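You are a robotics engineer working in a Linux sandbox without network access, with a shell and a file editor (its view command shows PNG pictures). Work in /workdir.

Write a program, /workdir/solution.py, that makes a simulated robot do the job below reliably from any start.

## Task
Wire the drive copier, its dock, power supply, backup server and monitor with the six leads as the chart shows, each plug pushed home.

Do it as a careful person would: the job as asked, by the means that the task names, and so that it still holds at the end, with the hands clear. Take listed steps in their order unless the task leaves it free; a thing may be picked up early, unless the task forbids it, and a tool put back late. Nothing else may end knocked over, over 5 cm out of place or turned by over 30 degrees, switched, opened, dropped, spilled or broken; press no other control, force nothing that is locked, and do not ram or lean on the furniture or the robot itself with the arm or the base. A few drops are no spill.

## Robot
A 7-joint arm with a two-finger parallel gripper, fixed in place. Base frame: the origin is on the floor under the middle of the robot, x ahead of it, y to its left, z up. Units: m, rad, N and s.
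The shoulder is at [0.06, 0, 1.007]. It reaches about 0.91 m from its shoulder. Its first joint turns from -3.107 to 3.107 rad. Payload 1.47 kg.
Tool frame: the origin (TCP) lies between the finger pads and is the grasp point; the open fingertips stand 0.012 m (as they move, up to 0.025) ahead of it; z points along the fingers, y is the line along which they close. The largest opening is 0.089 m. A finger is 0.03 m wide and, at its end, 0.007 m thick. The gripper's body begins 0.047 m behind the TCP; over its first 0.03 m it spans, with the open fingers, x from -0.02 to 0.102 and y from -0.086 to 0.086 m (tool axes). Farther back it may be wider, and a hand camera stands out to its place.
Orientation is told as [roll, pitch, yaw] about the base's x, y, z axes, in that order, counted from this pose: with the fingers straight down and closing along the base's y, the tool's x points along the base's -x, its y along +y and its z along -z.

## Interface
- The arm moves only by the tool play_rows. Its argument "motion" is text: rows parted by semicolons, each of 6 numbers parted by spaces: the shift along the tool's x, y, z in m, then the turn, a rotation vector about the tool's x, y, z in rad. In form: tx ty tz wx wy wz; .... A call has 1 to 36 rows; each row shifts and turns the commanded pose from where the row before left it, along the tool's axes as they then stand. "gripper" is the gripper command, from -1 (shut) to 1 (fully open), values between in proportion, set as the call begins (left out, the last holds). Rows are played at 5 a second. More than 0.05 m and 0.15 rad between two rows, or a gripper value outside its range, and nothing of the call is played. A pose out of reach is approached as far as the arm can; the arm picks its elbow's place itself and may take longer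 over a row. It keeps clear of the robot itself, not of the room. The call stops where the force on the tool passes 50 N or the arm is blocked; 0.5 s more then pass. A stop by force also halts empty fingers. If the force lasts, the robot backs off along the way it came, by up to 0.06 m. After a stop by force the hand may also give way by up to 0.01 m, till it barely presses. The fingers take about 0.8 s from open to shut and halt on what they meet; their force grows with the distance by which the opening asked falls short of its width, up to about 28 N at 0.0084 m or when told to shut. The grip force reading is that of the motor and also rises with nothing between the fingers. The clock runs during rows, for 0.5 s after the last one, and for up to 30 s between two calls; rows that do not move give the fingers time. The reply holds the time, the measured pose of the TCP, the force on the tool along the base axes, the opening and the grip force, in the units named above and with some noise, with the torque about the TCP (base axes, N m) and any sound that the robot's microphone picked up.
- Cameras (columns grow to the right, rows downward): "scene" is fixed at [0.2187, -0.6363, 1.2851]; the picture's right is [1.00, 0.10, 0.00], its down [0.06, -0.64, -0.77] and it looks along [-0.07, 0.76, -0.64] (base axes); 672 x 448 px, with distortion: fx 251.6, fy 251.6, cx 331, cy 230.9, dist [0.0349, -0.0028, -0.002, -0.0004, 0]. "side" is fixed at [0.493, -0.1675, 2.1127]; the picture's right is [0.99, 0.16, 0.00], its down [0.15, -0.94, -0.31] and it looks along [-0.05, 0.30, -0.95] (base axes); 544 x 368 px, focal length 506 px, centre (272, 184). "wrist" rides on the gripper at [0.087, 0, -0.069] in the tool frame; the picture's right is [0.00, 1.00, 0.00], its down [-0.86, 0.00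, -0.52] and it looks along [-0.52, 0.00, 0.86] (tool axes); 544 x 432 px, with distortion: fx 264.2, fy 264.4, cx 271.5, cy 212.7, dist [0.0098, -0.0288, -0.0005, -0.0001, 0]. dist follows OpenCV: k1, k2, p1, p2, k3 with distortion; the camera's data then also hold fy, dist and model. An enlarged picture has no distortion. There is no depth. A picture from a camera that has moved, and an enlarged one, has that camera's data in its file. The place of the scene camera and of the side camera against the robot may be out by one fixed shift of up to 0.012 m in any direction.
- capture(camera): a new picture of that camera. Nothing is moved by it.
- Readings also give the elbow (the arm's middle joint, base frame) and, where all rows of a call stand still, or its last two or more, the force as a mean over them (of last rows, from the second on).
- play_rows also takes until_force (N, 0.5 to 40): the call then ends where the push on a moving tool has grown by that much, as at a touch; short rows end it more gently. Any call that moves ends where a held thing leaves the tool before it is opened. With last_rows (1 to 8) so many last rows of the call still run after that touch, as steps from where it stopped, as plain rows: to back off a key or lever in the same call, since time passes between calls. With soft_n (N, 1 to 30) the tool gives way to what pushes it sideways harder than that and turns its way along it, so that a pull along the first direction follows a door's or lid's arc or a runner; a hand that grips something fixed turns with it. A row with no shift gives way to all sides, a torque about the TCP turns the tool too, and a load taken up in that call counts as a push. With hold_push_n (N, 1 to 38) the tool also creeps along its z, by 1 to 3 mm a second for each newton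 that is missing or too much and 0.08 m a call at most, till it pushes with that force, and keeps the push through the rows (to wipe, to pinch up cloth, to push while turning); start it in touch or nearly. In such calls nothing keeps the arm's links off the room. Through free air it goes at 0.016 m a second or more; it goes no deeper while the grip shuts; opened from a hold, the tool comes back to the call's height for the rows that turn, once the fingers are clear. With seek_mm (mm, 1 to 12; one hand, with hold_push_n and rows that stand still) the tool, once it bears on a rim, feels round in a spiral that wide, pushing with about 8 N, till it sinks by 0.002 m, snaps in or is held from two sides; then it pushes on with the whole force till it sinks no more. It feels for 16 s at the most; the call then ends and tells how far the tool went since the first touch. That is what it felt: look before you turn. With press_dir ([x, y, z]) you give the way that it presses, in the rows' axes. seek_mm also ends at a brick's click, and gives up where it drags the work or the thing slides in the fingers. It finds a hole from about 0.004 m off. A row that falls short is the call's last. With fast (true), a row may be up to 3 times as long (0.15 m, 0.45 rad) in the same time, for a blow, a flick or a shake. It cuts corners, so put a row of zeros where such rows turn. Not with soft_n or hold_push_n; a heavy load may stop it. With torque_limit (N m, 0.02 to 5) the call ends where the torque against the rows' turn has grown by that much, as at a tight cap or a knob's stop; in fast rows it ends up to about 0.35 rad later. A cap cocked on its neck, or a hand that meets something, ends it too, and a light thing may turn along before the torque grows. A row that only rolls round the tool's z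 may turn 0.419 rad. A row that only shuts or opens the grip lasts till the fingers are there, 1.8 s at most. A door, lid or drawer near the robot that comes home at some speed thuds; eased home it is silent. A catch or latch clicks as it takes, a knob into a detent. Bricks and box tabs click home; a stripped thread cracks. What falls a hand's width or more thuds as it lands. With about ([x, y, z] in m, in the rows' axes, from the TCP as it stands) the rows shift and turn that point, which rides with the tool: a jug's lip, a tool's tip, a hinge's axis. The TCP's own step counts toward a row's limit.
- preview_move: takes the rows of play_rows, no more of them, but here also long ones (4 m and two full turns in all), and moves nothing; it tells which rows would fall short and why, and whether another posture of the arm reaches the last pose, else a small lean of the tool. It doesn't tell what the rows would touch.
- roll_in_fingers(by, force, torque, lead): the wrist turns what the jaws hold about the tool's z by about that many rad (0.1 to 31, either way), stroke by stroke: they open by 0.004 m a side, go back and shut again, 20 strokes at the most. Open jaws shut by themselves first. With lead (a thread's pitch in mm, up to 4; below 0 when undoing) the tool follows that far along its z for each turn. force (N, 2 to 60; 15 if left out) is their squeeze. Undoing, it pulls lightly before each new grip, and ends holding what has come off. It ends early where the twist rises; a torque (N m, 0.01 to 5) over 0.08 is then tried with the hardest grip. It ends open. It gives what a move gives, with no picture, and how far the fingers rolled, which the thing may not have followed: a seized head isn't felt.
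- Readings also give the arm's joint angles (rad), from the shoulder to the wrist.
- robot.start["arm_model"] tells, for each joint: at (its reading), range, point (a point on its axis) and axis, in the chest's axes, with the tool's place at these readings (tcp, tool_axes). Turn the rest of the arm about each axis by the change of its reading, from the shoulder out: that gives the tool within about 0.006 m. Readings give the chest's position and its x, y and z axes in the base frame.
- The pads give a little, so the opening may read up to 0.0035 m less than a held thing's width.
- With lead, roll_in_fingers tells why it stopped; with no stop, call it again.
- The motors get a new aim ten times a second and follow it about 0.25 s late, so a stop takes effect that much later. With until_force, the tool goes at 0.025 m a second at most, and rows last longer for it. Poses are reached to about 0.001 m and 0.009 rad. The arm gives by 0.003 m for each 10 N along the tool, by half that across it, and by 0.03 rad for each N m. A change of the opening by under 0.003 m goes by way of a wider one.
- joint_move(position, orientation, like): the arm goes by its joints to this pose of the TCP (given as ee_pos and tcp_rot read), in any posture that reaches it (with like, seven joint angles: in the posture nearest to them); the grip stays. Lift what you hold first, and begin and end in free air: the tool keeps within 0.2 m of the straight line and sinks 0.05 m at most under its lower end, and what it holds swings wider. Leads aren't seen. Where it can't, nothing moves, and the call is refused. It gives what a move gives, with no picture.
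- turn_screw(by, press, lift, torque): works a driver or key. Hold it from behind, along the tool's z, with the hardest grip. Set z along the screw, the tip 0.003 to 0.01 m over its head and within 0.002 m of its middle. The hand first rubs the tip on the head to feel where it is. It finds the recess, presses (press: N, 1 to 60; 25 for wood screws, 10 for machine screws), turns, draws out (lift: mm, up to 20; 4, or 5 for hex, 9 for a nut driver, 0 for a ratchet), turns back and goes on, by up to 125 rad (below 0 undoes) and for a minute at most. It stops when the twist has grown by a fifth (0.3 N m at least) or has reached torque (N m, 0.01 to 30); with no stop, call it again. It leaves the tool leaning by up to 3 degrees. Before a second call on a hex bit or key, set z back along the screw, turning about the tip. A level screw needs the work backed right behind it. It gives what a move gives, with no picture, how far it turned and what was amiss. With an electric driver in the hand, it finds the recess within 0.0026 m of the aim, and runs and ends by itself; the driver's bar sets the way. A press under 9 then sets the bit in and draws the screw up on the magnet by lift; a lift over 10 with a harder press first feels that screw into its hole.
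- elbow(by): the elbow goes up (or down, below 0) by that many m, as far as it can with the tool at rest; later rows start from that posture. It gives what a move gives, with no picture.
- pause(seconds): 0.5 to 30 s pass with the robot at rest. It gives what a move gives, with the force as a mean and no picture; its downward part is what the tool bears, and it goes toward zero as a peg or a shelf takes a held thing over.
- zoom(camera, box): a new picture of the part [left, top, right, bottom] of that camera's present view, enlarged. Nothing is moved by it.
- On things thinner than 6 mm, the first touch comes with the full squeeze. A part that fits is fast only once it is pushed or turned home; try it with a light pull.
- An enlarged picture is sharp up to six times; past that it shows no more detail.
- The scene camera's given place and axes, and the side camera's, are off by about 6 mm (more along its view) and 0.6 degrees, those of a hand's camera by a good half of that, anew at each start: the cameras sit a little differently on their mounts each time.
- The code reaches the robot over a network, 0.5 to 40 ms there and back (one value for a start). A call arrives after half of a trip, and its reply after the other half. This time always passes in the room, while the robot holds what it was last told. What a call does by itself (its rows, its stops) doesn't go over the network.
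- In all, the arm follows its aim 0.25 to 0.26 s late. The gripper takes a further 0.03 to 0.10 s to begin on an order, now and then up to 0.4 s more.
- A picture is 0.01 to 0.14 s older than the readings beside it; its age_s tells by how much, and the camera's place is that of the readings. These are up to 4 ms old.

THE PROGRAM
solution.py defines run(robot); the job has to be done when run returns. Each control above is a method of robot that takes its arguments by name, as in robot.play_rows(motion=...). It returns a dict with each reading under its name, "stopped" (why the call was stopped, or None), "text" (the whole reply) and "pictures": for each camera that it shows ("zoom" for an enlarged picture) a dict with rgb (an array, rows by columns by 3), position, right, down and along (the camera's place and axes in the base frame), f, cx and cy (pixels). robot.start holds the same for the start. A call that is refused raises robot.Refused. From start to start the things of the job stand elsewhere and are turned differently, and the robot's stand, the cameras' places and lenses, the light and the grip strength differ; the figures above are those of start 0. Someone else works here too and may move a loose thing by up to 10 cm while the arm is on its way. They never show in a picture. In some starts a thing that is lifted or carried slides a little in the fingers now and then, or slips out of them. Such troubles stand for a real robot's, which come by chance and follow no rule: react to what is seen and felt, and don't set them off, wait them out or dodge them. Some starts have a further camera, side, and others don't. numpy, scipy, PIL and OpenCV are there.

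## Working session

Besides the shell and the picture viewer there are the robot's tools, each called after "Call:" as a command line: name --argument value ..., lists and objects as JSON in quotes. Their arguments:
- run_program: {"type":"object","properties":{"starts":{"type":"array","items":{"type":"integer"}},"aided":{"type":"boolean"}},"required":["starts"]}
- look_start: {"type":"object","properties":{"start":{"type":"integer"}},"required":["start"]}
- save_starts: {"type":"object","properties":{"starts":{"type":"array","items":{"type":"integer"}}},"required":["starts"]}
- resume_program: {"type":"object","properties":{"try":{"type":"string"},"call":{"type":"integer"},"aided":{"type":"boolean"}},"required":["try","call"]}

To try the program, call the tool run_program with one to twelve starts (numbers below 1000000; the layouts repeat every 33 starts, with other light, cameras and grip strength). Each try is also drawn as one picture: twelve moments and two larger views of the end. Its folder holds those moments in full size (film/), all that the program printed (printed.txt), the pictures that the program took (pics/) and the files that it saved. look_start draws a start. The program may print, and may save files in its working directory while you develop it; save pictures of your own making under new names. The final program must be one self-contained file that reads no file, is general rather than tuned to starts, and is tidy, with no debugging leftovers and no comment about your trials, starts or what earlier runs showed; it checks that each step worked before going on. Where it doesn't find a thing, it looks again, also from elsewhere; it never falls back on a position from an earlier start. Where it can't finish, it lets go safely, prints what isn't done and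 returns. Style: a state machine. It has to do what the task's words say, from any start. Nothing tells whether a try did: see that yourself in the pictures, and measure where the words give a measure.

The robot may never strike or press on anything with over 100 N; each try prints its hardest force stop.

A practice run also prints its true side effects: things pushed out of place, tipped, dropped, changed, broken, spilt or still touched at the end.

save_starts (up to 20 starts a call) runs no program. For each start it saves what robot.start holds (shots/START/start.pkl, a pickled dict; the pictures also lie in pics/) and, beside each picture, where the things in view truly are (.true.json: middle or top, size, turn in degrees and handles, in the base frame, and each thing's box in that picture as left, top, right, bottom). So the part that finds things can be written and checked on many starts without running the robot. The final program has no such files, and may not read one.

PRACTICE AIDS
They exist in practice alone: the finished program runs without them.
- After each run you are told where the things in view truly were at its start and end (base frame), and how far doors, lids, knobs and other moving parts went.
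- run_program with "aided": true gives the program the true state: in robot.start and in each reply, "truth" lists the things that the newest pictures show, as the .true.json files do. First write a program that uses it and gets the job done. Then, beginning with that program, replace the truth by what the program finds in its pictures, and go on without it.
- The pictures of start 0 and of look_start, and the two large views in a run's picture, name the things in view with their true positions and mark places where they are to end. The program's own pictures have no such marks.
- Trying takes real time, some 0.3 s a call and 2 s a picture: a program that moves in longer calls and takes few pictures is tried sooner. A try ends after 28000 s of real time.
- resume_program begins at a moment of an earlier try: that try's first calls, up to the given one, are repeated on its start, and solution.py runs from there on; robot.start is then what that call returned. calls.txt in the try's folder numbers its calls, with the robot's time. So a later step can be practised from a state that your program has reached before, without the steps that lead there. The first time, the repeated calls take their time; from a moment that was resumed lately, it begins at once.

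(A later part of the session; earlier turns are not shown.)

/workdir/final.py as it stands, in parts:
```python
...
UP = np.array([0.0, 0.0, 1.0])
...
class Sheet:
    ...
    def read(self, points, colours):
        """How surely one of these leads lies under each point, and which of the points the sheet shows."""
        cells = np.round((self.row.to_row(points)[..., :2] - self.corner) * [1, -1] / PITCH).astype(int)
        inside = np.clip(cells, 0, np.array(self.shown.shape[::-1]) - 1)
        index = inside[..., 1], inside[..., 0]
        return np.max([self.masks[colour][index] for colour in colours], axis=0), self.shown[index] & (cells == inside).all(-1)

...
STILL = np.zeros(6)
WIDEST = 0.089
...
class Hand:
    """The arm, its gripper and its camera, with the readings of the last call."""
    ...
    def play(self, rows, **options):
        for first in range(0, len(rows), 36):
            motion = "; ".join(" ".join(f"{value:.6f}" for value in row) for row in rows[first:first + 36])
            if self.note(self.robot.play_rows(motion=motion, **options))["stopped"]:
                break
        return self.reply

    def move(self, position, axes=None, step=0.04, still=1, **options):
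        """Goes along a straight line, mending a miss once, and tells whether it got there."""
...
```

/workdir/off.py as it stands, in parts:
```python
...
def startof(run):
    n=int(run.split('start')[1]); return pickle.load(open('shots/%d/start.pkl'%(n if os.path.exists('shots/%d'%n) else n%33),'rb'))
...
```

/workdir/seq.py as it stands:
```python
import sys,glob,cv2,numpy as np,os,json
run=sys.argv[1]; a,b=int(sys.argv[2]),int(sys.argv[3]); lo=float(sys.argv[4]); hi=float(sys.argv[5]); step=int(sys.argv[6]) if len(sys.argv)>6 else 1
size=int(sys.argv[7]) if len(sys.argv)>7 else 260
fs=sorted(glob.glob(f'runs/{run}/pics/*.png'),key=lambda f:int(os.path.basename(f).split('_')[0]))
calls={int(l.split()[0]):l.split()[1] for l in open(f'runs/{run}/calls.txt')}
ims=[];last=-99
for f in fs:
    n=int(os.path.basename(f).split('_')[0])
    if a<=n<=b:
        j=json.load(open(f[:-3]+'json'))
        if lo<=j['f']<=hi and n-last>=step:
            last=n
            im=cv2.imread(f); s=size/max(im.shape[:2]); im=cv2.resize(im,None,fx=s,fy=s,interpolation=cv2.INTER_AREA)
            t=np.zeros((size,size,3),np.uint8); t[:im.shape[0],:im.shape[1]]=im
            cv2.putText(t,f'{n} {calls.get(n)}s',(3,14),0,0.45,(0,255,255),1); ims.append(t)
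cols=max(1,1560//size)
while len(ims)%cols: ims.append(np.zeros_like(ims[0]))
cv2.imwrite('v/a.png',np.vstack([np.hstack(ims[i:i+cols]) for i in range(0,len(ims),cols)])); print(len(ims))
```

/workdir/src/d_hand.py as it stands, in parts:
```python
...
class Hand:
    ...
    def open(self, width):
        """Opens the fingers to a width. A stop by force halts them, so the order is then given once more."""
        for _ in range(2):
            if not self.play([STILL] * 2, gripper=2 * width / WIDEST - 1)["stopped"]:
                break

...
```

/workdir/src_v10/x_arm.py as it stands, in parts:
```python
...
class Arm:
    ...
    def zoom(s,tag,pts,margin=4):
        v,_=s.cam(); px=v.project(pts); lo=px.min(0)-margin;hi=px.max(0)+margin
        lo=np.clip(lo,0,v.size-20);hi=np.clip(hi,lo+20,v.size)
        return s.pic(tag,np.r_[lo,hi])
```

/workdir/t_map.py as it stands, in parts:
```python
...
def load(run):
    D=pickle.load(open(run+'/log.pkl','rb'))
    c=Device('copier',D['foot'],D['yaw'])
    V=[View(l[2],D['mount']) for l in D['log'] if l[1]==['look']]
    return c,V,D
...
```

```bash
cd /workdir && cat > tl.py <<'E'
import sys,glob,json,os,numpy as np
run=sys.argv[1]; prev=0; line=''
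fs=iter(sorted((f for f in glob.glob(f'runs/{run}/pics/*.json') if '/000_' not in f),key=lambda f:int(os.path.basename(f).split('_')[0])))
for l in open(f'runs/{run}/calls.txt'):
    n,t,_,name=l.split(); n=int(n); t=float(t); d=t-prev; prev=t
    if name in('zoom','capture'):
        f=next(fs); j=json.load(open(f))
        line+=' [#%d p%s f%.0f]'%(n,os.path.basename(f).split('_')[0],j['f'])
        if len(line)>150: print(line); line='%.0fs'%t
    else: line+=' %s%.1f'%({'play_rows':'','pause':'w','joint_move':'J'}[name],d) if name!='pause' else ' w'
print(line)
E
python3 tl.py 041_start233 | cut -c1-420
```

```text
 J3.5 w [#3 p003 f264] J2.0 1.2 w [#7 p008 f356] 1.4 J2.1 1.4 w [#12 p014 f278] 1.4 J2.2 0.9 w [#17 p020 f596] 1.4 J5.6 1.3 0.7 w [#23 p027 f582] 1.7 0.7 J4.6 1.5 w [#29 p035 f446]
40s 1.1 J2.2 1.0 w [#34 p041 f494] 1.3 J2.2 1.0 w [#39 p047 f738] 0.9 J2.4 1.1 w [#44 p053 f596] 1.4 J1.8 1.1 w [#49 p059 f581] 1.3 J2.4 0.9 w [#54 p065 f429]
67s 2.7 J1.5 w [#58 p070 f504] [#59 p071 f507] J2.3 w [#62 p074 f507] [#63 p075 f507] J5.9 0.9 w [#67 p080 f778] 1.3 J3.2 2.1 J3.3 1.0 2.3 2.3 1.7 1.3 2.3 13.7 0.9 2.8 w [#82 p100 f673]
123s 1.4 5.9 1.2 2.3 0.7 J1.7 w [#90 p110 f504] [#91 p111 f504] J3.0 w [#94 p114 f507] [#95 p115 f507] J6.4 0.9 w [#99 p120 f762] 1.8 J1.5 0.9 w [#104 p125 f1098]
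155s 1.9 0.9 J4.9 2.3 2.5 2.0 1.3 2.3 4.7 2.7 w [#116 p140 f668] 1.4 16.6 1.3 2.5 1.1 J3.0 w [#124 p149 f504] [#125 p150 f504] J2.3 w [#128 p154 f507] [#129 p155 f506]
212s J5.2 0.9 w [#133 p159 f757] 0.9 J2.6 0.9 w [#138 p165 f900] 3.1 0.9 J1.9 2.3 2.5 1.9 1.4 2.8 5.1 2.3 1.7 1.1 1.4 w 1.1 w 1.2 w 0.9 w 0.9 w 0.9 w 1.1 J2.2 w [#166 p196 f507]
269s [#167 p197 f507] J2.4 w [#170 p200 f504] [#171 p201 f507] J4.3 0.9 w [#175 p206 f705] 1.1 J1.8 1.0 w [#180 p211 f1020] 1.8 0.9 J1.6 2.3 2.5 1.9 1.3 2.3 12.3 2.8 w [#192 p225 f656]
314s 1.5 3.9 1.1 2.3 1.2 0.7 J4.2 w [#201 p235 f507] [#202 p236 f506] J2.2 w [#205 p239 f504] [#206 p240 f506] J6.4 1.1 w [#210 p244 f714] 1.3 J3.1 J3.7 1.1 w [#216 p251 f944]
352s 1.5 J3.3 J2.8 2.1 0.7 w [#223 p258 f968] 3.8 1.1 J2.9 2.4 2.5 1.7 1.3 2.3 3.7 2.3 1.7 1.1 1.6 w 0.9 w 1.1 w 1.1 w 1.1 w 0.9 J3.1 w [#249 p286 f504]
406s [#250 p287 f504] J2.8 w [#253 p291 f507] [#254 p292 f507] J5.4 1.2 w [#258 p296 f684] 0.9 J1.9 0.9 w [#263 p301 f985] 2.0 0.9 J2.1 2.3 2.4 1.9 1.3 2.3 4.2 2.7 w [#275 p314 f672]
446s 1.6 7.3 1.5 4.7 1.9 1.7 1.5 w [#284 p324 f676] 1.7 14.2 1.5 4.8 1.9 1.7 1.1 w [#293 p334 f671] 1.5 3.5 1.6 4.7 1.9 1.7 1.4 w [#302 p344 f671] 1.6 17.5 1.5 4.7 1.9 1.8 3.6 4.1 2.3 1.5 1.1 1.6 w 1.1 w 0.9 w 1.0 w 1.1 w 0.9 J2.9 w [#327 p371 f507]
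569s [#328 p372 f507] J2.1 w [#331 p375 f507] [#332 p376 f507] J5.1 0.9 w [#336 p380 f756] 1.0 J3.0 0.9 w [#341 p385 f1086] 1.4 1.1 J4.7 1.0 2.3 2.5 1.9 1.3 2.3 3.4 2.8 w [#354 p399 f664]
612s 1.6 3.9 1.1 2.4 1.3 J3.2 w [#362 p407 f507] [#363 p408 f509] J3.6 w [#366 p412 f507] [#367 p413 f506] J5.0 J2.2 0.9 w [#372 p418 f624] 0.9 J1.6 0.9 w [#377 p423 f893]
644s 1.9 0.9 J2.1 2.4 2.5 1.9 2.0 2.3 2.4 2.3 1.8 1.1 1.5 w 1.2 w 0.9 w 1.1 w 1.1 w 1.1 J1.4 w [#403 p450 f507] [#404 p451 f507] J2.2 w [#407 p454 f507]
686s [#408 p455 f510] J5.3 1.1 w [#412 p459 f762] 1.1 J2.0 1.7 w [#417 p464 f899] 1.4 1.0 J1.9 2.4 2.5 1.9 1.3 2.3 5.0 2.9 w [#429 p477 f660] 1.4 4.7 1.1 2.5 0.9 J1.3 w [#437 p485 f509]
736s [#438 p486 f510] J2.2 w [#441 p490 f510] [#442 p491 f509] J5.4 1.3 w [#446 p495 f627] 1.0 J1.9 0.9 w [#451 p500 f900] 1.5 1.0 J2.0 2.3 2.6 1.7 1.3 2.3 8.6 2.8 w [#463 p513 f668]
779s 1.5 7.5 1.1 2.3 0.9 J1.6 w [#471 p521 f507] [#472 p522 f507] J2.3 w [#475 p525 f509] [#476 p526 f510] J4.0 1.0 w [#480 p530 f631] 1.0 J1.5 1.1 w [#485 p535 f900]
809s 1.4 J2.0 0.9 w [#490 p540 f886] 2.3 1.0 J1.5 2.3 2.3 1.7 1.3 2.3 3.6 2.8 w [#502 p553 f664] 1.5 3.6 1.5 2.4 0.9 J2.4 w [#510 p561 f507] [#511 p562 f507]
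850s J2.4 w [#514 p565 f507] [#515 p566 f509] J3.8 0.9 w [#519 p570 f714] 1.0 J1.9 1.0 w [#524 p576 f1020] 1.3 J2.4 0.9 w [#529 p581 f952] 2.8 0.9 J1.6 2.3 2.5 2.0 1.3 2.3 6.6 2.8 w [#541 p593 f672]
896s 1.5 4.1 1.1 2.4 0.9 J2.1 w [#549 p602 f510] [#550 p603 f509] J2.3 w [#553 p606 f507] [#554 p607 f506] J2.0 0.9 w [#558 p611 f624] 1.0 J1.7 0.9 w [#563 p616 f900]
921s 2.5 1.1 J4.1 1.1 2.3 2.5 1.9 1.3 2.6 4.3 2.4 1.7 1.1 1.5 w 1.2 w 1.1 w 0.9 w 1.1 w 1.2 w 1.3 0.7 0.7 J4.5 w [#594 p648 f504] [#595 p649 f507] J2.4 w [#598 p652 f510]
974s [#599 p653 f509] J4.1 1.7 w [#603 p657 f772] 0.7 J2.1 0.9 w [#608 p662 f1109] 1.8 1.0 J1.1 2.3 2.5 1.9 1.3 2.3 5.7 2.7 w [#620 p675 f660] 1.6 3.7 1.2 2.4 1.1 J1.6 w [#628 p683 f507]
1022s [#629 p684 f507] J2.9 w [#632 p687 f504] [#633 p688 f504] J3.0 0.8 w [#637 p692 f778] 1.5 J1.2 0.9 w [#642 p697 f1108] 1.5 J3.5 0.9 w [#647 p702 f993]
1043s 5.1 1.1 J3.2 3.1 2.7 1.7 1.5 4.1 w 1.8 1.1 1.5 w 0.9 w 1.0 w 0.9 w 1.1 w 1.2 w 1.1 J2.2 w [#674 p730 f507] [#675 p731 f507] J2.2 w [#678 p734 f509]
1090s [#679 p735 f510] J3.9 0.9 w [#683 p739 f668] 0.7 J1.8 1.2 w [#688 p744 f893] 2.4 0.9 J2.3 2.3 2.3 1.0 1.1 1.6 w 0.9 w 0.9 J2.0 w [#703 p759 f504]
1121s [#704 p760 f507] J2.2 w [#707 p764 f507] [#708 p765 f507] J3.9 1.2 w [#712 p769 f624] 0.8 J1.9 0.9 w [#717 p774 f899] 1.6 0.9 J1.4 2.3 2.6 1.7 1.3 2.2 4.9 0.9 2.7 w [#730 p787 f656]
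1159s 1.5 3.5 1.1 2.4 0.9 J2.0 w [#738 p795 f510] [#739 p796 f510] J2.2 w [#742 p799 f507] [#743 p800 f507] J2.2 0.9 w [#747 p804 f649] 1.0 J1.6 0.9 w [#752 p810 f937]
1183s 1.5 0.9 J1.5 2.3 2.5 1.9 1.3 2.2 18.5 2.8 w [#764 p822 f668] 1.4 4.4 1.1 2.3 1.0 J2.7 w [#772 p830 f507] [#773 p831 f504] J3.0 w [#776 p834 f507]
1238s [#777 p835 f510] J2.4 0.9 w [#781 p839 f631] 1.8 J1.5 0.9 w [#786 p845 f893] 1.8 0.9 J2.1 3.1 2.5 1.7 1.3 2.3 6.7 2.9 w [#798 p857 f649] 1.5 3.7 1.1 2.5 1.3 J3.6 0.8 w [#807 p866 f1251]
1290s [#808 p867 f1239] [#809 p868 f1238] J2.2 w [#812 p871 f1252] [#813 p872 f1238] J1.6 w [#816 p875 f1246] [#817 p876 f1238] [#818 p877 f1239] [#819 p878 f1238]
1296s [#820 p879 f1233] J1.7 w [#823 p882 f1239] J1.1 w [#826 p885 f1374] 1.0
```

```bash
cd /workdir && sed -n 686,704p runs/041_start233/calls.txt | tr '\n' ';'; python3 seq.py 041_start233 690 776 550 1500 1 390
```

```text
686 1099.3 s play_rows;687 1100.3 s pause;688 1100.3 s zoom;689 1102.7 s play_rows;690 1103.6 s play_rows;691 1105.9 s joint_move;692 1108.2 s play_rows;693 1110.5 s play_rows;694 1111.5 s play_rows;695 1112.6 s play_rows;696 1114.2 s play_rows;697 1115.2 s pause;698 1116.1 s play_rows;699 1117.1 s pause;700 1118.0 s play_rows;701 1120.0 s joint_move;702 1121.1 s pause;703 1121.1 s zoom;704 1121.2 s zoom;8
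```

View /workdir/v/a.png

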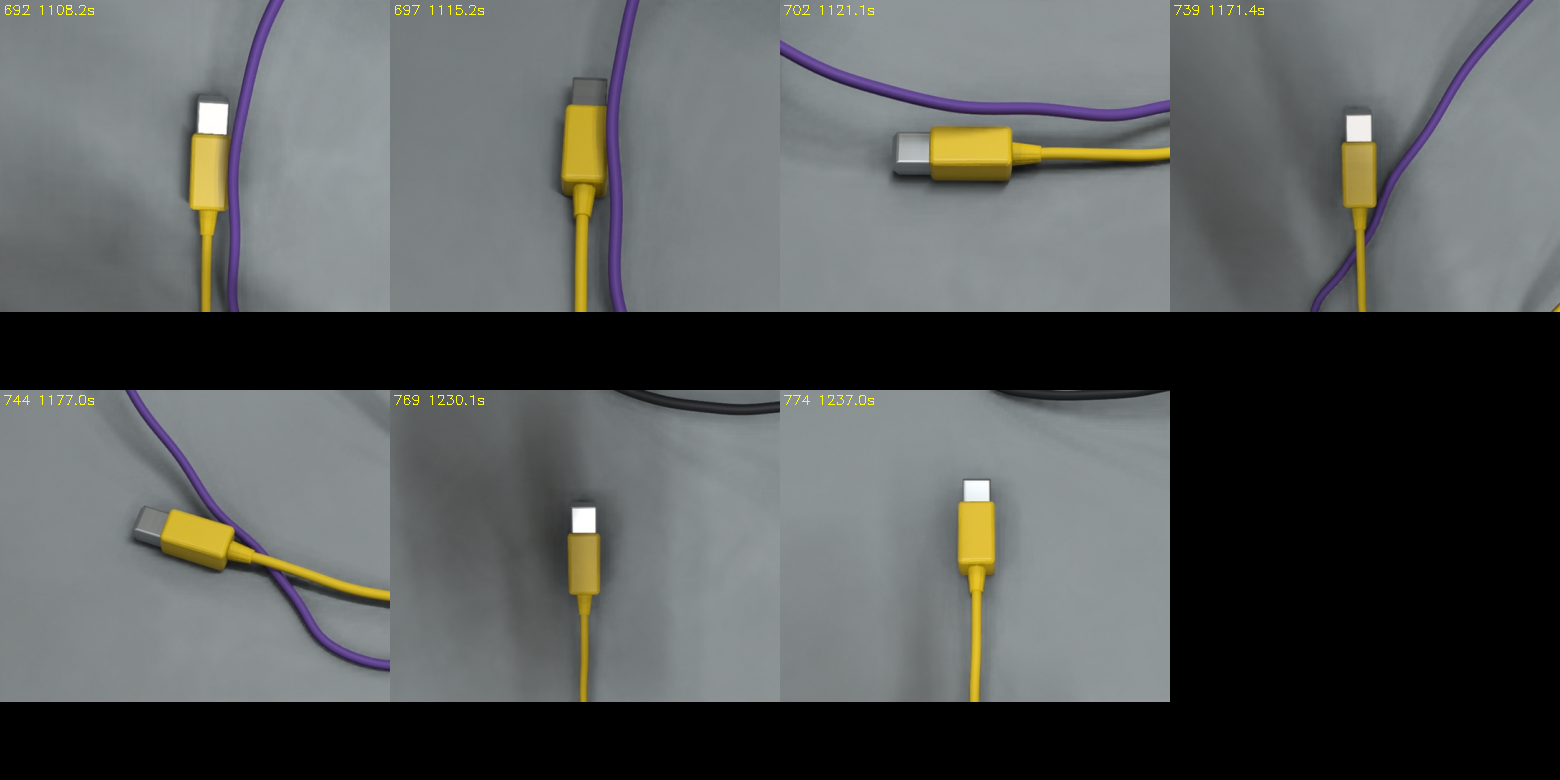

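```bash
cd /workdir && cat src/f_plan.py
```

```text
# ---------------------------------------------------------------- grasps and ways

PAD_END = np.array([0.0, 0.0, 0.0245])
CARRY_HEIGHT, CARRY_DEPTH = 0.060, -0.090
DRAG_HEIGHT = 0.015
TIPPING, OVERROLL, OVERROLL_HEIGHT = deg(50), deg(105), 0.12


@cache
def hand_points(opening):
    """Points on the hand's surface in the tool's axes: pads, fingers, links, knuckles, body, wrist, camera."""
    half = opening / 2
    parts = ((-0.015, 0.015, half + 0.007, 0.012, 0.0245), (-0.015, 0.015, half + 0.007, -0.010, 0.012),
             (-0.011, 0.011, half + 0.0145, -0.014, 0.014), (-0.011, 0.011, half + 0.019, -0.028, -0.014),
             (-0.018, 0.018, 0.053 + 0.45 * opening, -0.050, -0.035), (-0.022, 0.032, 0.053, -0.080, -0.047),
             (-0.040, 0.045, 0.053, -0.160, -0.080), (-0.042, 0.042, 0.042, -0.300, -0.160),
             (0.070, 0.104, 0.016, -0.100, -0.052))
    points = []
    for back, front, side, top, end in parts:
        low, high = np.array([back, -side, top]), np.array([front, side, end])
        spacing = 0.006 if top > 0 else 0.013 if top > -0.1 else 0.03
        box = np.array(list(product(*(np.linspace(a, b, int((b - a) / spacing) + 2) for a, b in zip(low, high)))))
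        points.append(box[(np.isclose(box, low) | np.isclose(box, high)).any(1)])
    return np.concatenate(points)


class Room:
    """What the hand keeps clear of: the devices and seated plugs as boxes in the row's frame, and loose plugs."""

    def __init__(self, row, seated_places, loose):
        boxes = [(-0.46, 0.025, 0, -0.30, 0.12, 0.128), (0.26, 0.05, 0, 0.47, 0.15, 0.28), (-0.7, 0.13, 0, 0.7, 0.4, 0.4)]
        for place, width, _, _ in DEVICES.values():
            boxes += [(place - width / 2, 0, 0, place + width / 2, BOX_DEPTH, BOX_HEIGHT),
                      (place - 0.012, -0.023, 0, place + 0.012, 0, 0.006)]
        boxes += [(place - 0.009, -0.045, 0.028, place + 0.009, 0, 0.040) for place in seated_places]
        self.row, self.low, self.high, self.loose = row, np.array(boxes)[:, :3], np.array(boxes)[:, 3:], loose

    def clearance(self, position, axes, opening):
        """The hand's distance from the nearest thing, up to 0.03."""
        points = position + hand_points(round(opening, 3)) @ axes.T
        local = self.row.to_row(points)
        near = ((self.low < local.max(0) + 0.03) & (self.high > local.min(0) - 0.03)).all(1)
        gaps = [np.maximum(self.low[near] - local[:, None], local[:, None] - self.high[near]).reshape(-1, 3)]
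        gaps += [np.abs((points - plug.middle) @ plug.axes) - [HALF_BODY + 0.003, plug.width / 2 - 0.001, plug.height / 2]
                 for plug in self.loose if np.linalg.norm(plug.middle - position) < 0.1]
        return np.sqrt(np.min(np.sum(np.maximum(np.concatenate(gaps), 0) ** 2, -1), initial=0.03 ** 2))

    def is_passable(self, start, end, opening):
        """Whether the hand has room on the straight way between two poses."""
        twist = turn_vector(start[1].T @ end[1])
        return all(self.clearance(start[0] + part * (end[0] - start[0]), start[1] @ turn(part * twist), opening) > 0.0025
                   for part in (0.2, 0.4, 0.6, 0.8))

    def aloft(self, point):
        """The place over a point at which a plug is carried."""
        place, depth, _ = self.row.to_row(point)
        return self.row.from_row(np.array([place, min(depth, CARRY_DEPTH), CARRY_HEIGHT]))


def between_pads(plug, position, axes, along=0.0):
    """A plug in the tool's axes, as pads that close on it at a place along it will leave it: centred and square."""
    ahead = axes.T @ plug.axes[:, 0] * [1, 0, 1]
    ahead /= np.linalg.norm(ahead)
    left = np.array([0.0, np.sign(axes[:, 1] @ plug.axes[:, 1]), 0.0])
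    hold = axes.T @ (plug.middle + along * plug.axes[:, 0] - position) * [1, 0, 1]
    return plug.at(hold - along * ahead, np.array([ahead, left, np.cross(ahead, left)]).T)


def pose_holding(held, middle, axes):
    """The tool's pose that puts the held plug at a pose."""
    tool = axes @ held.axes.T
    return middle - tool @ held.middle, tool


def way_aloft(room, held, position, axes, middle, goal_axes):
    """The tool's poses that lift a held plug and bring it over a goal."""
    lifted = room.aloft(position + axes @ held.middle) - axes @ held.middle
    return [(position + 0.015 * UP, axes), (lifted, axes), pose_holding(held, room.aloft(middle), goal_axes)]


def way_down(held, place):
    """The tool's poses that lower a held plug to just over a place. One that is to tip over is first rolled well past
    its face, so that the twist in its cable won't stand it up again."""
    rolls = np.sign(place.roll) * np.array([0.0, OVERROLL, TIPPING]) if place.on_side else []
    return ([pose_holding(held, place.middle + OVERROLL_HEIGHT * UP, level_axes(place.yaw, 0, roll)) for roll in rolls]
            + [pose_holding(held, place.middle + 0.015 * UP, place.axes)])


Style = namedtuple("Style", "cost direct tilt skew roll flipped along play")


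def pad_lead(tilt):
    """How far the middle of the pads' hold on a lying plug is ahead of the middle of their ends."""
    return 0.003 / np.tan(tilt) - 0.003 * np.tan(tilt) - 0.015 * np.cos(tilt) if tilt > deg(25) else -0.015 * tilt


def plug_styles():
    """The ways to hold a plug, the plainest first. A direct one leaves its nose free for a socket."""
    styles = []
    for tilt, skew, roll, flipped, play in product((45, 38, 30, 53, 60, 15, 0, -15), (0, 12, -12, 24, -24, 36, -36),
                                                   (0, 8, -8), (False, True), (0.010, 0.006)):
        if roll and (abs(skew) in (12, 36) or tilt in (38, 53)):
            continue
        cost = 0.02 * abs(tilt - 45) + 0.05 * abs(skew) + 0.2 * abs(roll) + 0.3 * flipped + 100 * (0.010 - play)
        holds = [(False, along, 2.0 + 60 * abs(along)) for along in ((0.0,) if skew else (0.0, -0.007, 0.007))]
        if tilt > 25 and abs(skew) < 30 and not roll and not flipped:
            foremost = 0.011 - 0.015 * np.cos(deg(tilt)) + pad_lead(deg(tilt))
            holds += [(True, foremost, 0.0), (True, foremost - 0.003, 0.4)]
        styles += [Style(cost + extra, direct, *deg([tilt, skew, roll]), flipped, along, play) for direct, along, extra in holds]
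    return sorted(styles)


PLUG_STYLES = plug_styles()
PLAIN_STYLES = [style for style in PLUG_STYLES if style.direct and style.skew == 0 and style.cost < 0.35]
TIPPING_STYLES = sorted(style._replace(cost=style.cost - 2.9 + 4 * abs(style.tilt)) for style in PLUG_STYLES if not style.direct)
CABLE_STYLES = sorted(Style(0.01 * abs(tilt - 15), False, deg(tilt), 0, 0, flipped, 0, 0.011)
                      for tilt in (15, 0, 30, 45, -15) for flipped in (False, True))


class Grasp:
    """A way to take a lying plug, or a stretch of cable, by its sides. The hand leans with a plug that is propped up."""

    def __init__(self, plug, style, bench_height):
        self.plug, self.style, self.cost, self.postures = plug, style, style.cost, None
        roll = np.clip(plug.roll, -deg(15), deg(15)) * (abs(plug.roll) > deg(6) and not plug.is_square)
        frame = level_axes(plug.yaw, plug.pitch * (abs(plug.pitch) > deg(8)), roll)
        across = plug.width + (plug.height - 2 * plug.rounding) * abs(np.sin(plug.roll - roll))
        self.opening = across * np.cos(style.skew) + 2 * HALF_BODY * abs(np.sin(style.skew)) + style.play
        yaw = style.skew + np.pi * style.flipped
        self.axes = frame @ hand_axes(yaw, style.tilt, style.roll)
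        shift = style.along * plug.axes[:, 0] - pad_lead(style.tilt) * frame @ heading(yaw) - self.axes @ PAD_END
        points = shift + hand_points(round(self.opening, 3)) @ self.axes.T
        outward = frame @ level_axes(yaw, 0, style.roll)[:, 2]
        depth = 0.001 if plug.on_side else plug.height / 2 - 0.0005
        rise = max((-depth - (points @ frame[:, 2]).min()) / np.cos(style.roll),
                   (bench_height + 0.0015 - plug.middle[2] - points[:, 2].min()) / outward[2])
        self.position = plug.middle + shift + rise * outward
        points = hand_points(round(self.opening, 3))
        self.headroom = self.position[2] + (points[points[:, 2] < -0.03] @ self.axes[2]).min() - bench_height
        self.held = between_pads(plug, self.position, self.axes, style.along)

    def as_it_is(self, hand, held):
        """This grasp as the hand has it now."""
        grasp = copy(self)
        grasp.position, grasp.axes, grasp.postures, grasp.held = hand.position, hand.axes, [hand.joints], held
        return grasp

    def clutter(self, sheets, bench_height):
        """How surely a cable lies where the pads come down and close, from 0 to 1."""
        sides = np.arange(self.plug.width / 2 + 0.0015, self.opening / 2 + 0.008, 0.0015)
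        local = np.array(list(product(np.linspace(-0.016, 0.016, 17), np.r_[sides, -sides], (0.0245, 0.019, 0.012))))
        points = self.position + local @ self.axes.T
        aside = np.abs((points - self.plug.middle) @ self.plug.axes[:, 1]) - self.plug.width / 2
        own = cover(sheets, points, [self.plug.colour]) * (aside > 0.005)
        others = cover(sheets, points, other_leads(self.plug.colour)) * (aside > 0.001)
        weights = np.interp(points[:, 2] - bench_height, (0.005, 0.008, 0.016, 0.030), (1, 0.35, 0.2, 0))
        return np.sort(np.maximum(own, others) * weights)[-10:].mean()


def trailing(cable, pulls):
    """Where a cable's first point comes to as its last point is drawn along the bench, for each pull."""
    points = np.repeat(cable[:, None], len(pulls), axis=1)
    links = np.linalg.norm(np.diff(cable, axis=0), axis=1)
    for _ in range(8):
        points[-1] += pulls / 8
        for index in reversed(range(len(links))):
            slack = points[index] - points[index + 1]
            points[index] = points[index + 1] + slack * np.minimum(links[index] / np.linalg.norm(slack, axis=1), 1)[:, None]
    return points[0] + np.exp(-links.sum() / 0.06) * (cable[0] + pulls - points[0])


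# joints is the posture over the grasp. The plug then goes to its socket, or to a resting place, or is drawn by its cable.
Plan = namedtuple("Plan", "grasp joints socket_axes place pull", defaults=[None] * 3)


class Planner:
    """Plans the next step on a loose plug's way to its socket. failed lists where grasps of its lead went wrong,
    and rests where it was laid down before."""

    def __init__(self, chain, room, sheets, plug, socket, failed, rests):
        self.chain, self.room, self.sheets, self.plug = chain, room, sheets, plug
        self.socket, self.failed, self.rests = socket, failed, rests
        self.row, self.bench_height = room.row, room.row.foot[2]

    def grasps(self, thing, styles, limit):
        """Yields the grasps for which the hand has room, the best first, up to a cost."""
        waiting, near_devices = [], self.row.to_row(thing.middle)[1] > -0.08
        askew = 0 if thing.is_square else max(abs(thing.roll) - deg(15), 0) / (1 + len(self.rests))
        for index, style in enumerate(takewhile(lambda style: style.cost <= limit, styles)):
            while waiting and waiting[0][0] <= style.cost:
                yield heappop(waiting)[2]
            if style.roll and not near_devices:
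                continue
            grasp = Grasp(thing, style, self.bench_height)
            clearance = self.room.clearance(grasp.position, grasp.axes, grasp.opening)
            if clearance > 0.0025 and grasp.headroom > 0.018:
                grasp.cost += 150 * max(0.008 - clearance, 0) + 5 * grasp.clutter(self.sheets, self.bench_height)
                grasp.cost += 12 * askew * style.direct
                grasp.cost += sum(2 * np.exp(-np.linalg.norm(grasp.position - position) / 0.008) for position in self.failed)
                heappush(waiting, (grasp.cost, index, grasp))
        yield from (grasp for cost, _, grasp in sorted(waiting) if cost <= limit)

    def posture_for(self, grasp, poses):
        """A posture over a grasp from which the arm can take it and go through the poses, or None."""
        for joints in grasp.postures or self.chain.postures(np.r_[grasp.position[:2], FREE_HEIGHT], grasp.axes):
            if self.chain.follow(joints, [(grasp.position, grasp.axes)] + poses) is not None:
                return joints
        return None

    def posture_to_carry(self, grasp, middle, axes, last):
        way = way_aloft(self.room, grasp.held, grasp.position, grasp.axes, middle, axes)
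        return self.posture_for(grasp, way + last) if self.room.is_passable(*way[1:], self.plug.width) else None

    def to_socket(self, grasp):
        """The plan that pushes the plug home with this grasp, or None."""
        middle = self.socket - HALF_BODY * self.row.inward
        toward_arm = np.sign(wrap(yaw_of(self.socket - self.chain.shoulder) - self.row.yaw))
        for skew in deg([0, 3, 6]):
            axes = level_axes(self.row.yaw + toward_arm * skew) @ turn([0, -deg(2 + skew / deg(2)), 0])
            home = pose_holding(grasp.held, middle, axes)
            if (self.chain.spare_reach(*home) > (0.012 if skew < deg(5) else 0.003)
                    and self.room.clearance(*home, grasp.plug.width + 0.008) > 0.001):
                joints = self.posture_to_carry(grasp, middle, axes, [home])
                return None if joints is None else Plan(grasp, joints, socket_axes=axes)
        return None

    def crowding(self, middles, axes):
        """How hard it would be to take the plug if it lay at each of these places."""
        patch = np.array(list(product(np.arange(-0.040, 0.029, 0.002), np.arange(-0.022, 0.023, 0.002), [0])))
        weights = np.where(np.abs(patch[:, 0]) < 0.017, 1.0, 0.3 * (np.abs(patch[:, 1]) < 0.009))
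        points, colour = middles[:, None] + patch @ axes.T, self.plug.colour
        own, others = (cover(self.sheets, points, colours) for colours in ([colour], other_leads(colour)))
        clutter = np.maximum(others, 0.15 * own) @ weights
        places, depths, _ = self.row.to_row(middles).T
        outside = np.maximum(np.maximum(depths + 0.10, -0.221 - depths), np.maximum(-0.52 - places, places - 0.40))
        return (np.minimum(clutter / 10, 3 + clutter / 100) + 100 * np.maximum(outside, 0)
                + sum(6 * ramp(np.linalg.norm(middles - other.middle, axis=1), 0.06, 0.035) for other in self.room.loose))

    def crossing(self, start, shifts):
        """How surely each of these ways leads over the plug's own cable, which would throw a loop in it."""
        points = start + np.linspace(0, 1, 60)[:, None] * shifts[:, None]
        return (cover(self.sheets, points, [self.plug.colour]) * (np.linalg.norm(points - start, axis=2) > 0.03)).max(1)

    @cached_property
    def resting_places(self):
        """Poses at which the plug could lie flat to be taken anew, the best first.

        A plug on its side is drawn straight ahead of its cable, since a bend behind it would keep it from tipping.
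        """
        plug, flat = self.plug, self.plug.rolled() if self.plug.on_side else self.plug
        spots = product(np.arange(-0.5, 0.35, 0.015), np.arange(-0.22, -0.10, 0.015), [flat.height / 2])
        middles = self.row.from_row(np.array(list(spots)))
        reach = np.linalg.norm(plug.middle - self.socket) / 2 + 0.15
        middles = middles[np.linalg.norm(middles - (plug.middle + self.socket) / 2, axis=1) < reach]
        ways = (8 * np.linalg.norm(middles - plug.middle, axis=1) + 5 * np.linalg.norm(middles - self.socket, axis=1)
                + self.crossing(plug.middle, middles - plug.middle)
                + sum(ramp(np.linalg.norm(middles - rest, axis=1), 0.07, 0.02) for rest in self.rests))
        cable = trace(self.sheets, plug, 0.13)
        spans, places = middles - cable[-1], []
        for swing in deg(np.arange(-150, 181, 30) if plug.on_side else np.arange(-60, 91, 30)):
            axes = level_axes(self.row.yaw + swing)
            costs = self.crowding(middles, axes) + ways + 0.3 * abs(swing)
            if plug.on_side and len(cable) > 8:
                costs += 30 * np.linalg.norm(spans - (0.005 * len(cable) + 0.03) * axes[:, 0], axis=1)
            places += [(cost, flat.at(middle, axes)) for cost, middle in zip(costs, middles)]
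        roomy = (place for _, place in sorted(places, key=lambda place: place[0])
                 if min(self.chain.spare_reach(place.middle, hand_axes(place.yaw + swing, deg(53))) for swing in (0, 0.4)) > 0.03)
        return list(islice(roomy, 150))

    def tipped(self, grasp, place, sway):
        """The pose at which a plug held on its side is let go so that it tips over onto its face."""
        axes = level_axes(place.yaw, 0, sway * TIPPING)
        position, tool = pose_holding(grasp.held, place.middle, axes)
        lowest = min(position[2] + (hand_points(round(grasp.opening, 3)) @ tool[2]).min() - 0.002,
                     place.middle[2] + (self.plug.hull() @ axes[2]).min())
        return self.plug.at(place.middle + (self.bench_height - lowest) * UP, axes)

    def to_rest(self, grasp, sway):
        """The plan that tips the plug onto its face, or lays it down where a direct grasp can take it on; or None."""
        refused = []
        for place in self.resting_places:
            if any(place.yaw == other.yaw and np.linalg.norm(place.middle - other.middle) < 0.06 for other in refused):
                continue
            rest = self.tipped(grasp, place, sway) if self.plug.on_side else place
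            way = way_down(grasp.held, rest) + [pose_holding(grasp.held, rest.middle, rest.axes)]
            if min(self.chain.spare_reach(*pose) for pose in way) < 0.01:
                continue
            if min(self.room.clearance(*pose, grasp.opening) for pose in way) > (0.02 if self.plug.on_side else 0.008):
                joints = self.posture_to_carry(grasp, place.middle, place.axes, way)
                onward = (self.to_socket(Grasp(place, style, self.bench_height)) for style in PLAIN_STYLES)
                if joints is not None and (self.plug.on_side or any(onward)):
                    return Plan(grasp, joints, place=rest)
            refused.append(place)
            if len(refused) > 7:
                break
        return None

    def by_body(self, limit, sway):
        """How to take the plug to its socket or else to a resting place, or None. sway is the way to tip it."""
        hopeless = set()
        limit -= 4.5 * entanglement(self.sheets, self.plug)
        for grasp in self.grasps(self.plug, TIPPING_STYLES if self.plug.on_side else PLUG_STYLES, limit):
            kind = grasp.style[1:6]
            if kind in hopeless or self.chain.spare_reach(grasp.position, grasp.axes) < 0.005:
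                continue
            hopeless.add(kind)
            if self.posture_for(grasp, []) is not None:
                plan = self.to_socket(grasp) if grasp.style.direct else self.to_rest(grasp, sway)
                if plan is not None:
                    return plan
        return None

    def by_cable(self, overhang=0.0):
        """How to draw the plug into the open by its cable, or None. overhang is how far it may hang over the bench's edge."""
        plug, cable, options = self.plug, trace(self.sheets, self.plug), []
        pulls = np.array([(length + overhang) * heading(yaw) + 0.4 * overhang * UP
                          for length in (0.05, 0.08, 0.11, 0.15) for yaw in np.arange(16) * np.pi / 8])
        tethered = self.row.to_row(cable[-1])[1] > -0.08
        for index in range(4, len(cable) - 2, 2):
            stretch = plug.at(cable[index], level_axes(yaw_of(cable[index - 2] - cable[index + 2])))
            stretch.width = stretch.height = CABLE
            seen = cover(self.sheets, cable[index - 1:index + 2], [plug.colour]).min() > 0.3
            if not seen or self.row.to_row(stretch.middle)[1] < BENCH_EDGE + 0.012:
                continue
            ends = trailing(np.r_[[plug.middle - overhang * self.row.inward], cable[:index + 1:2]], pulls)
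            strain = np.linalg.norm(stretch.middle + pulls - cable[-1], axis=1) - 0.005 * (len(cable) - index)
            costs = (self.crowding(ends, plug.axes) + 4 * np.linalg.norm(ends - self.socket, axis=1) + 0.04 * index
                     + 4 * ramp(np.linalg.norm(ends - plug.middle, axis=1), 0.05, 0.015)
                     + ramp(pulls @ stretch.axes[:, 0], 0, 0.05)
                     + 100 * np.maximum(BENCH_EDGE + 0.05 - self.row.to_row(stretch.middle + pulls)[:, 1], 0)
                     + 5 * np.linalg.norm(pulls, axis=1) + self.crossing(stretch.middle, pulls)
                     + 30 * tethered * np.maximum(strain, 0))
            room = self.row.to_row(stretch.middle + pulls)[:, 1] < -0.03
            options += [(grasp.cost + costs[best], grasp, pulls[best])
                        for grasp in self.grasps(stretch, CABLE_STYLES, 5) for best in np.argsort(costs - 99 * room)[:6]]
        for _, grasp, pull in sorted(options, key=lambda option: option[0]):
            start, end = ((grasp.position + DRAG_HEIGHT * UP + part * pull, grasp.axes) for part in (0, 1))
            down = grasp.position + pull * [1, 1, 0], grasp.axes
            if (min(self.chain.spare_reach(*pose) for pose in (start, down)) > 0.005
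                    and self.room.is_passable(start, end, grasp.opening) and self.room.clearance(*down, grasp.opening) > 0.0025):
                joints = self.posture_for(grasp, [end, down])
                if joints is not None:
                    return Plan(grasp, joints, pull=pull)
        return None
```

```bash
cd /workdir && cat > src/x_f1.py <<'E'


np.set_printoptions(suppress=True,linewidth=200,precision=4)
def show(tag,r):
    print('==',tag,' | '.join(l for l in r['text'].split('\n') if not l.startswith(('chest','elbow','joint'))))
def run(robot):
    show('start',robot.start)
    st=dict(robot.start); st['pictures']=robot.capture(camera='wrist')['pictures']; st['arm_model']=MODEL; st['chest position']=CHEST; robot.start=st
    hand=Hand(robot); p,a=hand.position,hand.axes; print(a)
    robot.zoom(camera='wrist',box=[180,200,360,400])
    hand.move(p-0.025*UP,a,step=0.003,until_force=3); show('fine',hand.reply)
    robot.zoom(camera='wrist',box=[180,200,360,400])
    hand.play([STILL]*5,gripper=-1); show('shut',hand.reply)
    robot.zoom(camera='wrist',box=[180,200,360,400])
E
python3 - <<'E'
from off import *
st=startof('041_start233')
open('solution.py','w').write(open('final.py').read()+open('src/x_f1.py').read()+'MODEL=%r\nCHEST=%r\n'%(st['arm_model'],list(st['chest position'])))
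E
python3 -c "import solution"
```

```text
(no output)
```

Call:
resume_program --try "041_start233" --call 692

```text
start 233: the program ran to its end; ended at 1112 s after 6 calls; force stops 1, the hardest at 149 N; side effects: dr purple lead is still touched; picture: runs/042_start233/film.png
truly, at the start (base frame, m): red lead middle [0.413, 0.266, 0.742]; red plug middle [0.278, 0.321, 0.745], turned 81.0 degrees; red plug middle [0.286, 0.373, 0.745], turned 81.0 degrees; green lead middle [0.243, 0.212, 0.742]; green plug middle [0.14, 0.337, 0.745], turned 30.0 degrees; green plug middle [0.185, 0.363, 0.745], turned 30.0 degrees; white lead middle [0.691, 0.067, 0.763]; white plug middle [0.623, 0.055, 0.746], turned 80.0 degrees; white plug middle [0.633, 0.106, 0.746], turned 80.0 degrees; black lead middle [0.488, 0.027, 0.743]; black plug middle [0.407, 0.09, 0.746], turned 38.0 degrees; black plug middle [0.448, 0.122, 0.746], turned 38.0 degrees; yellow lead middle [0.788, -0.097, 0.743]; yellow plug middle [0.686, -0.035, 0.746], turned 46.0 degrees; yellow plug middle [0.722, 0.002, 0.746], turned 46.0 degrees; purple lead middle [0.727, -0.234, 0.743]
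truly, at the end (base frame, m): red lead middle [0.443, 0.278, 0.753]; red plug middle [0.324, 0.472, 0.773], turned -43.0 degrees; red plug middle [0.593, 0.204, 0.774], turned -45.0 degrees; green lead middle [0.243, 0.212, 0.742]; green plug middle [0.14, 0.337, 0.745], turned 30.0 degrees; green plug middle [0.185, 0.363, 0.745], turned 30.0 degrees; white lead middle [0.403, 0.37, 0.771]; white plug middle [0.395, 0.402, 0.773], turned -134.0 degrees; white plug middle [0.457, 0.34, 0.774], turned -46.0 degrees; black lead middle [0.46, 0.201, 0.757]; black plug middle [0.495, 0.302, 0.774], turned -45.0 degrees; black plug middle [0.558, 0.239, 0.773], turned -45.0 degrees; yellow lead middle [0.718, -0.103, 0.75]; yellow plug middle [0.595, -0.049, 0.747], turned 51.0 degrees; yellow plug middle [0.778, 0.021, 0.774], turned -45.0 degrees; purple lead middle [0.701, -0.063, 0.754]
== start time: 1108.2 | ee_pos: [0.6412, -0.0492, 0.7928] | tcp_rot: [0.0, 0.788, -1.12] | force: [0.5, -0.8, -0.2] | mean force: [0.25, 0.33, -0.29] | ft_torque: [0.0, -0.01, -0.02] | width: 0.0248 | grip_force: 0.1
[[-0.3073  0.9001 -0.3089]
 [ 0.6348  0.4357  0.6381]
 [ 0.7089  0.     -0.7053]]
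== fine time: 1110.8 | ee_pos: [0.6415, -0.0483, 0.7695] | tcp_rot: [0.0, 0.788, -1.12] | force: [-0.2, 0.4, -0.3] | ft_torque: [0.02, -0.02, -0.03] | width: 0.0252 | grip_force: 0.2
== shut time: 1111.9 | ee_pos: [0.6397, -0.0511, 0.7711] | tcp_rot: [-0.004, 0.79, -1.127] | force: [0.4, -1.0, 4.5] | mean force: [1.16, -11.39, 17.45] | ft_torque: [-0.02, -0.02, 0.01] | width: 0.0 | grip_force: 0.0 | stops so far: 1, the hardest at 149 N | stopped in row 1: the force on the tool passed its limit at 149 N (the readings are from after the stop); the commanded pose is now the measured one
```

```bash
cd /workdir; ls runs/042_start233/pics | grep png | tail -5; python3 - <<'E'
import cv2,glob,numpy as np
fs=sorted(glob.glob('runs/042_start233/pics/*_zoom.png'))[-3:]
cv2.imwrite('v/a.png',np.hstack([cv2.resize(cv2.imread(f),(520,578)) for f in fs]))
E
```

```text
750_wrist.png
751_zoom.png
753_zoom.png
755_zoom.png
```

View /workdir/v/a.png

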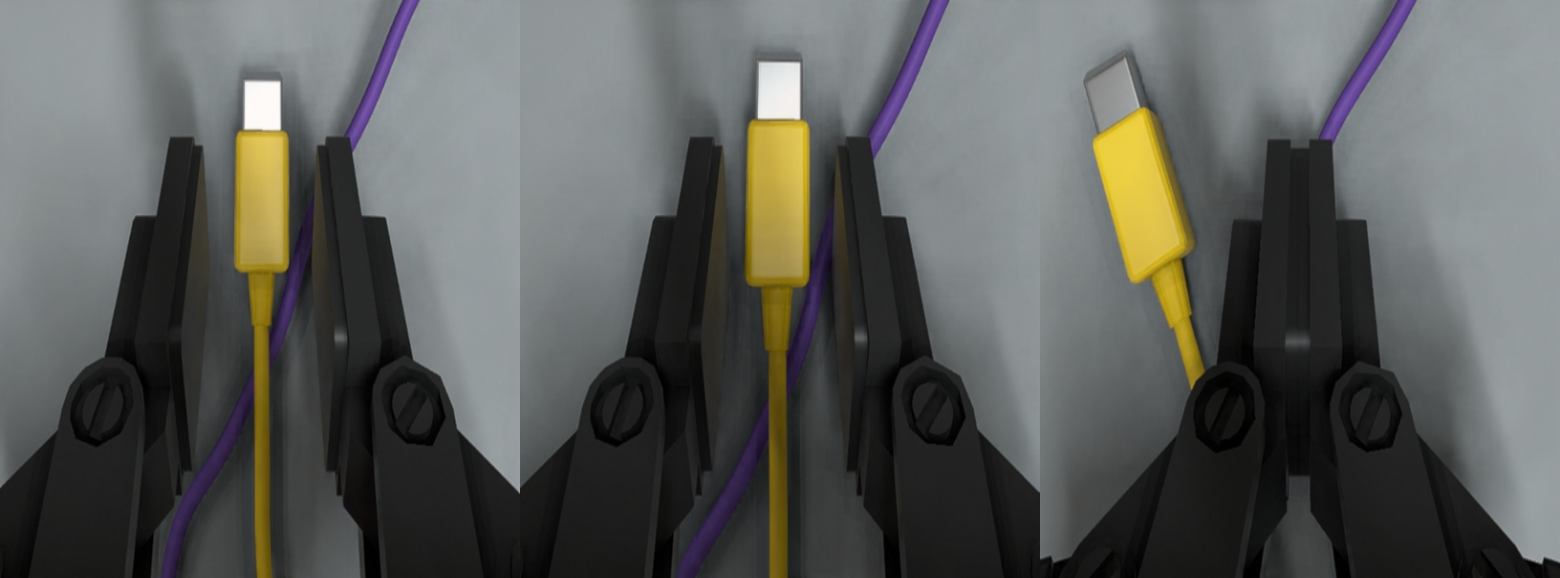

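```bash
cd /workdir && grep -h "passed its limit" runs/020*/dev.txt | cut -c1-260; grep -n "CABLE\b *=\|^LEADS\|^PLUG" -A3 src/b_bench.py src/c_plugs.py | head -40; cat > src/x_f1.py <<'E'


np.set_printoptions(suppress=True,linewidth=200,precision=4)
def show(tag,r):
    print('==',tag,' | '.join(l for l in r['text'].split('\n') if not l.startswith(('chest','elbow','joint','tcp_rot','ft_t','time'))))
def run(robot):
    st=dict(robot.start); st['pictures']=robot.capture(camera='wrist')['pictures']; st['arm_model']=MODEL; st['chest position']=CHEST; robot.start=st
    hand=Hand(robot); p,a=hand.position,hand.axes
    hand.move(p-0.025*UP,a,step=0.003,until_force=3); show('fine',hand.reply)
    for w in (0.0215,0.018,0.0145,0.011,0.0075):
        hand.play([STILL]*2,gripper=2*w/WIDEST-1); show('to %g'%w,hand.reply)
        robot.zoom(camera='wrist',box=[180,200,360,400])
    hand.play([STILL]*5,gripper=-1); show('shut',hand.reply)
    robot.zoom(camera='wrist',box=[180,200,360,400])
E
cat > mkx.py <<'E'
from off import *
st=startof(sys.argv[2])
open('solution.py','w').write(open('final.py').read()+open('src/%s.py'%sys.argv[1]).read()+'MODEL=%r\nCHEST=%r\n'%(st['arm_model'],list(st['chest position'])))
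E
python3 mkx.py x_f1 041_start233
```

```text
   #593 joint_move joint_move<swing_to<swing<grasp t 1025.7 p [0.6356, 0.1623, 0.8319] F [-0.4, 0.9, 0.4] w 0.0222 q [ 0.3  0.4 -0.1  2.  -1.8 -0.   0.2] STOP ['stopped: the force on the tool passed its limit at 53 N (the readings are from after the stop); the
   #252 play_rows grasp t 431.2 p [0.1401, 0.3973, 0.7721] F [-0.8, 0.8, 1.8] w 0.0168 q [ 1.1  0.1  0.3  2.6  2.2  0.3 -2.6] STOP ['stopped in row 1: the force on the tool passed its limit at 50 N (the readings are from after the stop); the commanded pose is 
   #373 joint_move joint_move<swing_to<swing<grasp t 643.3 p [0.5951, 0.1915, 0.8371] F [-0.3, 0.1, 0.5] w 0.0222 q [-0.6  0.5  0.9  2.2 -1.5  0.2  0.8] STOP ['stopped: the force on the tool passed its limit at 50 N (the readings are from after the stop); the 
   #361 joint_move joint_move<swing_to<swing<grasp t 618.1 p [0.5393, 0.3141, 0.8283] F [0.1, 0.2, 0.4] w 0.0253 q [-0.4  0.8  0.7  1.9 -2.1 -0.3 -0.6] STOP ['stopped: the force on the tool passed its limit at 50 N (the readings are from after the stop); the c
   #287 joint_move joint_move<swing_to<swing<grasp t 475.1 p [0.5412, 0.3163, 0.8273] F [-5.9, -1.7, 7.9] w 0.024 q [ 0.1  0.5  0.2  2.1 -1.6 -0.4 -1.3] STOP ['heard: pop', 'stopped: the force on the tool passed its limit at 50 N (the readings are from after t
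src/c_plugs.py:17:PLUGS = {"usb": (0.017, 0.011, 0.0015, 0.009), "barrel": (0.012, 0.012, 0.0036, 0.010),
src/c_plugs.py-18-         "network": (0.015, 0.013, 0.0015, 0.013), "video": (0.021, 0.011, 0.0015, 0.009)}
src/c_plugs.py:19:HALF_BODY, CABLE = 0.014, 0.004
src/c_plugs.py-20-BENCH_EDGE, BENCH_ENDS = -0.29, (-0.595, 0.565)
src/c_plugs.py-21-PITCH = 0.001
src/c_plugs.py-22-
```

Call:
resume_program --try "041_start233" --call 692

```text
start 233: the program ran to its end; ended at 1119 s after 14 calls; force stops 0; side effects: dr yellow lead a is still touched; dr yellow lead is still touched; dr purple lead is still touched; picture: runs/043_start233/film.png
truly, at the start (base frame, m): red lead middle [0.413, 0.266, 0.742]; red plug middle [0.278, 0.321, 0.745], turned 81.0 degrees; red plug middle [0.286, 0.373, 0.745], turned 81.0 degrees; green lead middle [0.243, 0.212, 0.742]; green plug middle [0.14, 0.337, 0.745], turned 30.0 degrees; green plug middle [0.185, 0.363, 0.745], turned 30.0 degrees; white lead middle [0.691, 0.067, 0.763]; white plug middle [0.623, 0.055, 0.746], turned 80.0 degrees; white plug middle [0.633, 0.106, 0.746], turned 80.0 degrees; black lead middle [0.488, 0.027, 0.743]; black plug middle [0.407, 0.09, 0.746], turned 38.0 degrees; black plug middle [0.448, 0.122, 0.746], turned 38.0 degrees; yellow lead middle [0.788, -0.097, 0.743]; yellow plug middle [0.686, -0.035, 0.746], turned 46.0 degrees; yellow plug middle [0.722, 0.002, 0.746], turned 46.0 degrees; purple lead middle [0.727, -0.234, 0.743]
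truly, at the end (base frame, m): red lead middle [0.443, 0.278, 0.753]; red plug middle [0.324, 0.472, 0.773], turned -43.0 degrees; red plug middle [0.593, 0.204, 0.774], turned -45.0 degrees; green lead middle [0.243, 0.212, 0.742]; green plug middle [0.14, 0.337, 0.745], turned 30.0 degrees; green plug middle [0.185, 0.363, 0.745], turned 30.0 degrees; white lead middle [0.403, 0.37, 0.771]; white plug middle [0.395, 0.402, 0.773], turned -134.0 degrees; white plug middle [0.457, 0.34, 0.774], turned -46.0 degrees; black lead middle [0.46, 0.201, 0.757]; black plug middle [0.495, 0.302, 0.774], turned -45.0 degrees; black plug middle [0.558, 0.239, 0.773], turned -45.0 degrees; yellow lead middle [0.717, -0.096, 0.751]; yellow plug middle [0.624, -0.013, 0.748], turned 28.0 degrees; yellow plug middle [0.778, 0.021, 0.774], turned -45.0 degrees; purple lead middle [0.704, -0.067, 0.753]
== fine ee_pos: [0.6417, -0.0487, 0.7696] | force: [-0.2, 0.4, -0.3] | width: 0.0252 | grip_force: 0.2
== to 0.0215 ee_pos: [0.6417, -0.0487, 0.7697] | force: [0.7, -0.3, 0.0] | mean force: [0.26, 0.24, 0.44] | width: 0.0211 | grip_force: 0.2
== to 0.018 ee_pos: [0.6417, -0.0485, 0.7697] | force: [0.2, 0.8, 0.5] | mean force: [0.29, 0.3, 0.19] | width: 0.0192 | grip_force: 1.0
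== to 0.0145 ee_pos: [0.6417, -0.0482, 0.7697] | force: [0.0, 0.6, -0.5] | mean force: [0.36, 0.98, 0.19] | width: 0.0163 | grip_force: 4.7
== to 0.011 ee_pos: [0.6417, -0.0486, 0.7696] | force: [-0.2, -0.1, -1.0] | mean force: [-0.22, 0.27, 0.35] | width: 0.0105 | grip_force: 0.0
== to 0.0075 ee_pos: [0.6417, -0.0485, 0.7696] | force: [-0.2, -0.8, -0.1] | mean force: [0.13, -0.3, 0.14] | width: 0.0071 | grip_force: 0.2
== shut ee_pos: [0.6417, -0.0483, 0.7696] | force: [0.1, -0.3, 0.1] | mean force: [0.31, 0.44, 0.18] | width: 0.0029 | grip_force: 23.9
```

```bash
cd /workdir && cat > last.py <<'E'
import cv2,glob,sys,numpy as np
fs=sorted(glob.glob('runs/%s/pics/*_zoom.png'%sys.argv[1]),key=lambda f:int(f.split('/')[-1].split('_')[0]))[-int(sys.argv[2]):]
w=1560//len(fs); cv2.imwrite('v/a.png',np.hstack([cv2.resize(cv2.imread(f),(w,int(w*1.11)),interpolation=cv2.INTER_AREA) for f in fs]))
E
python3 last.py 043_start233 6
```

```text
(no output)
```

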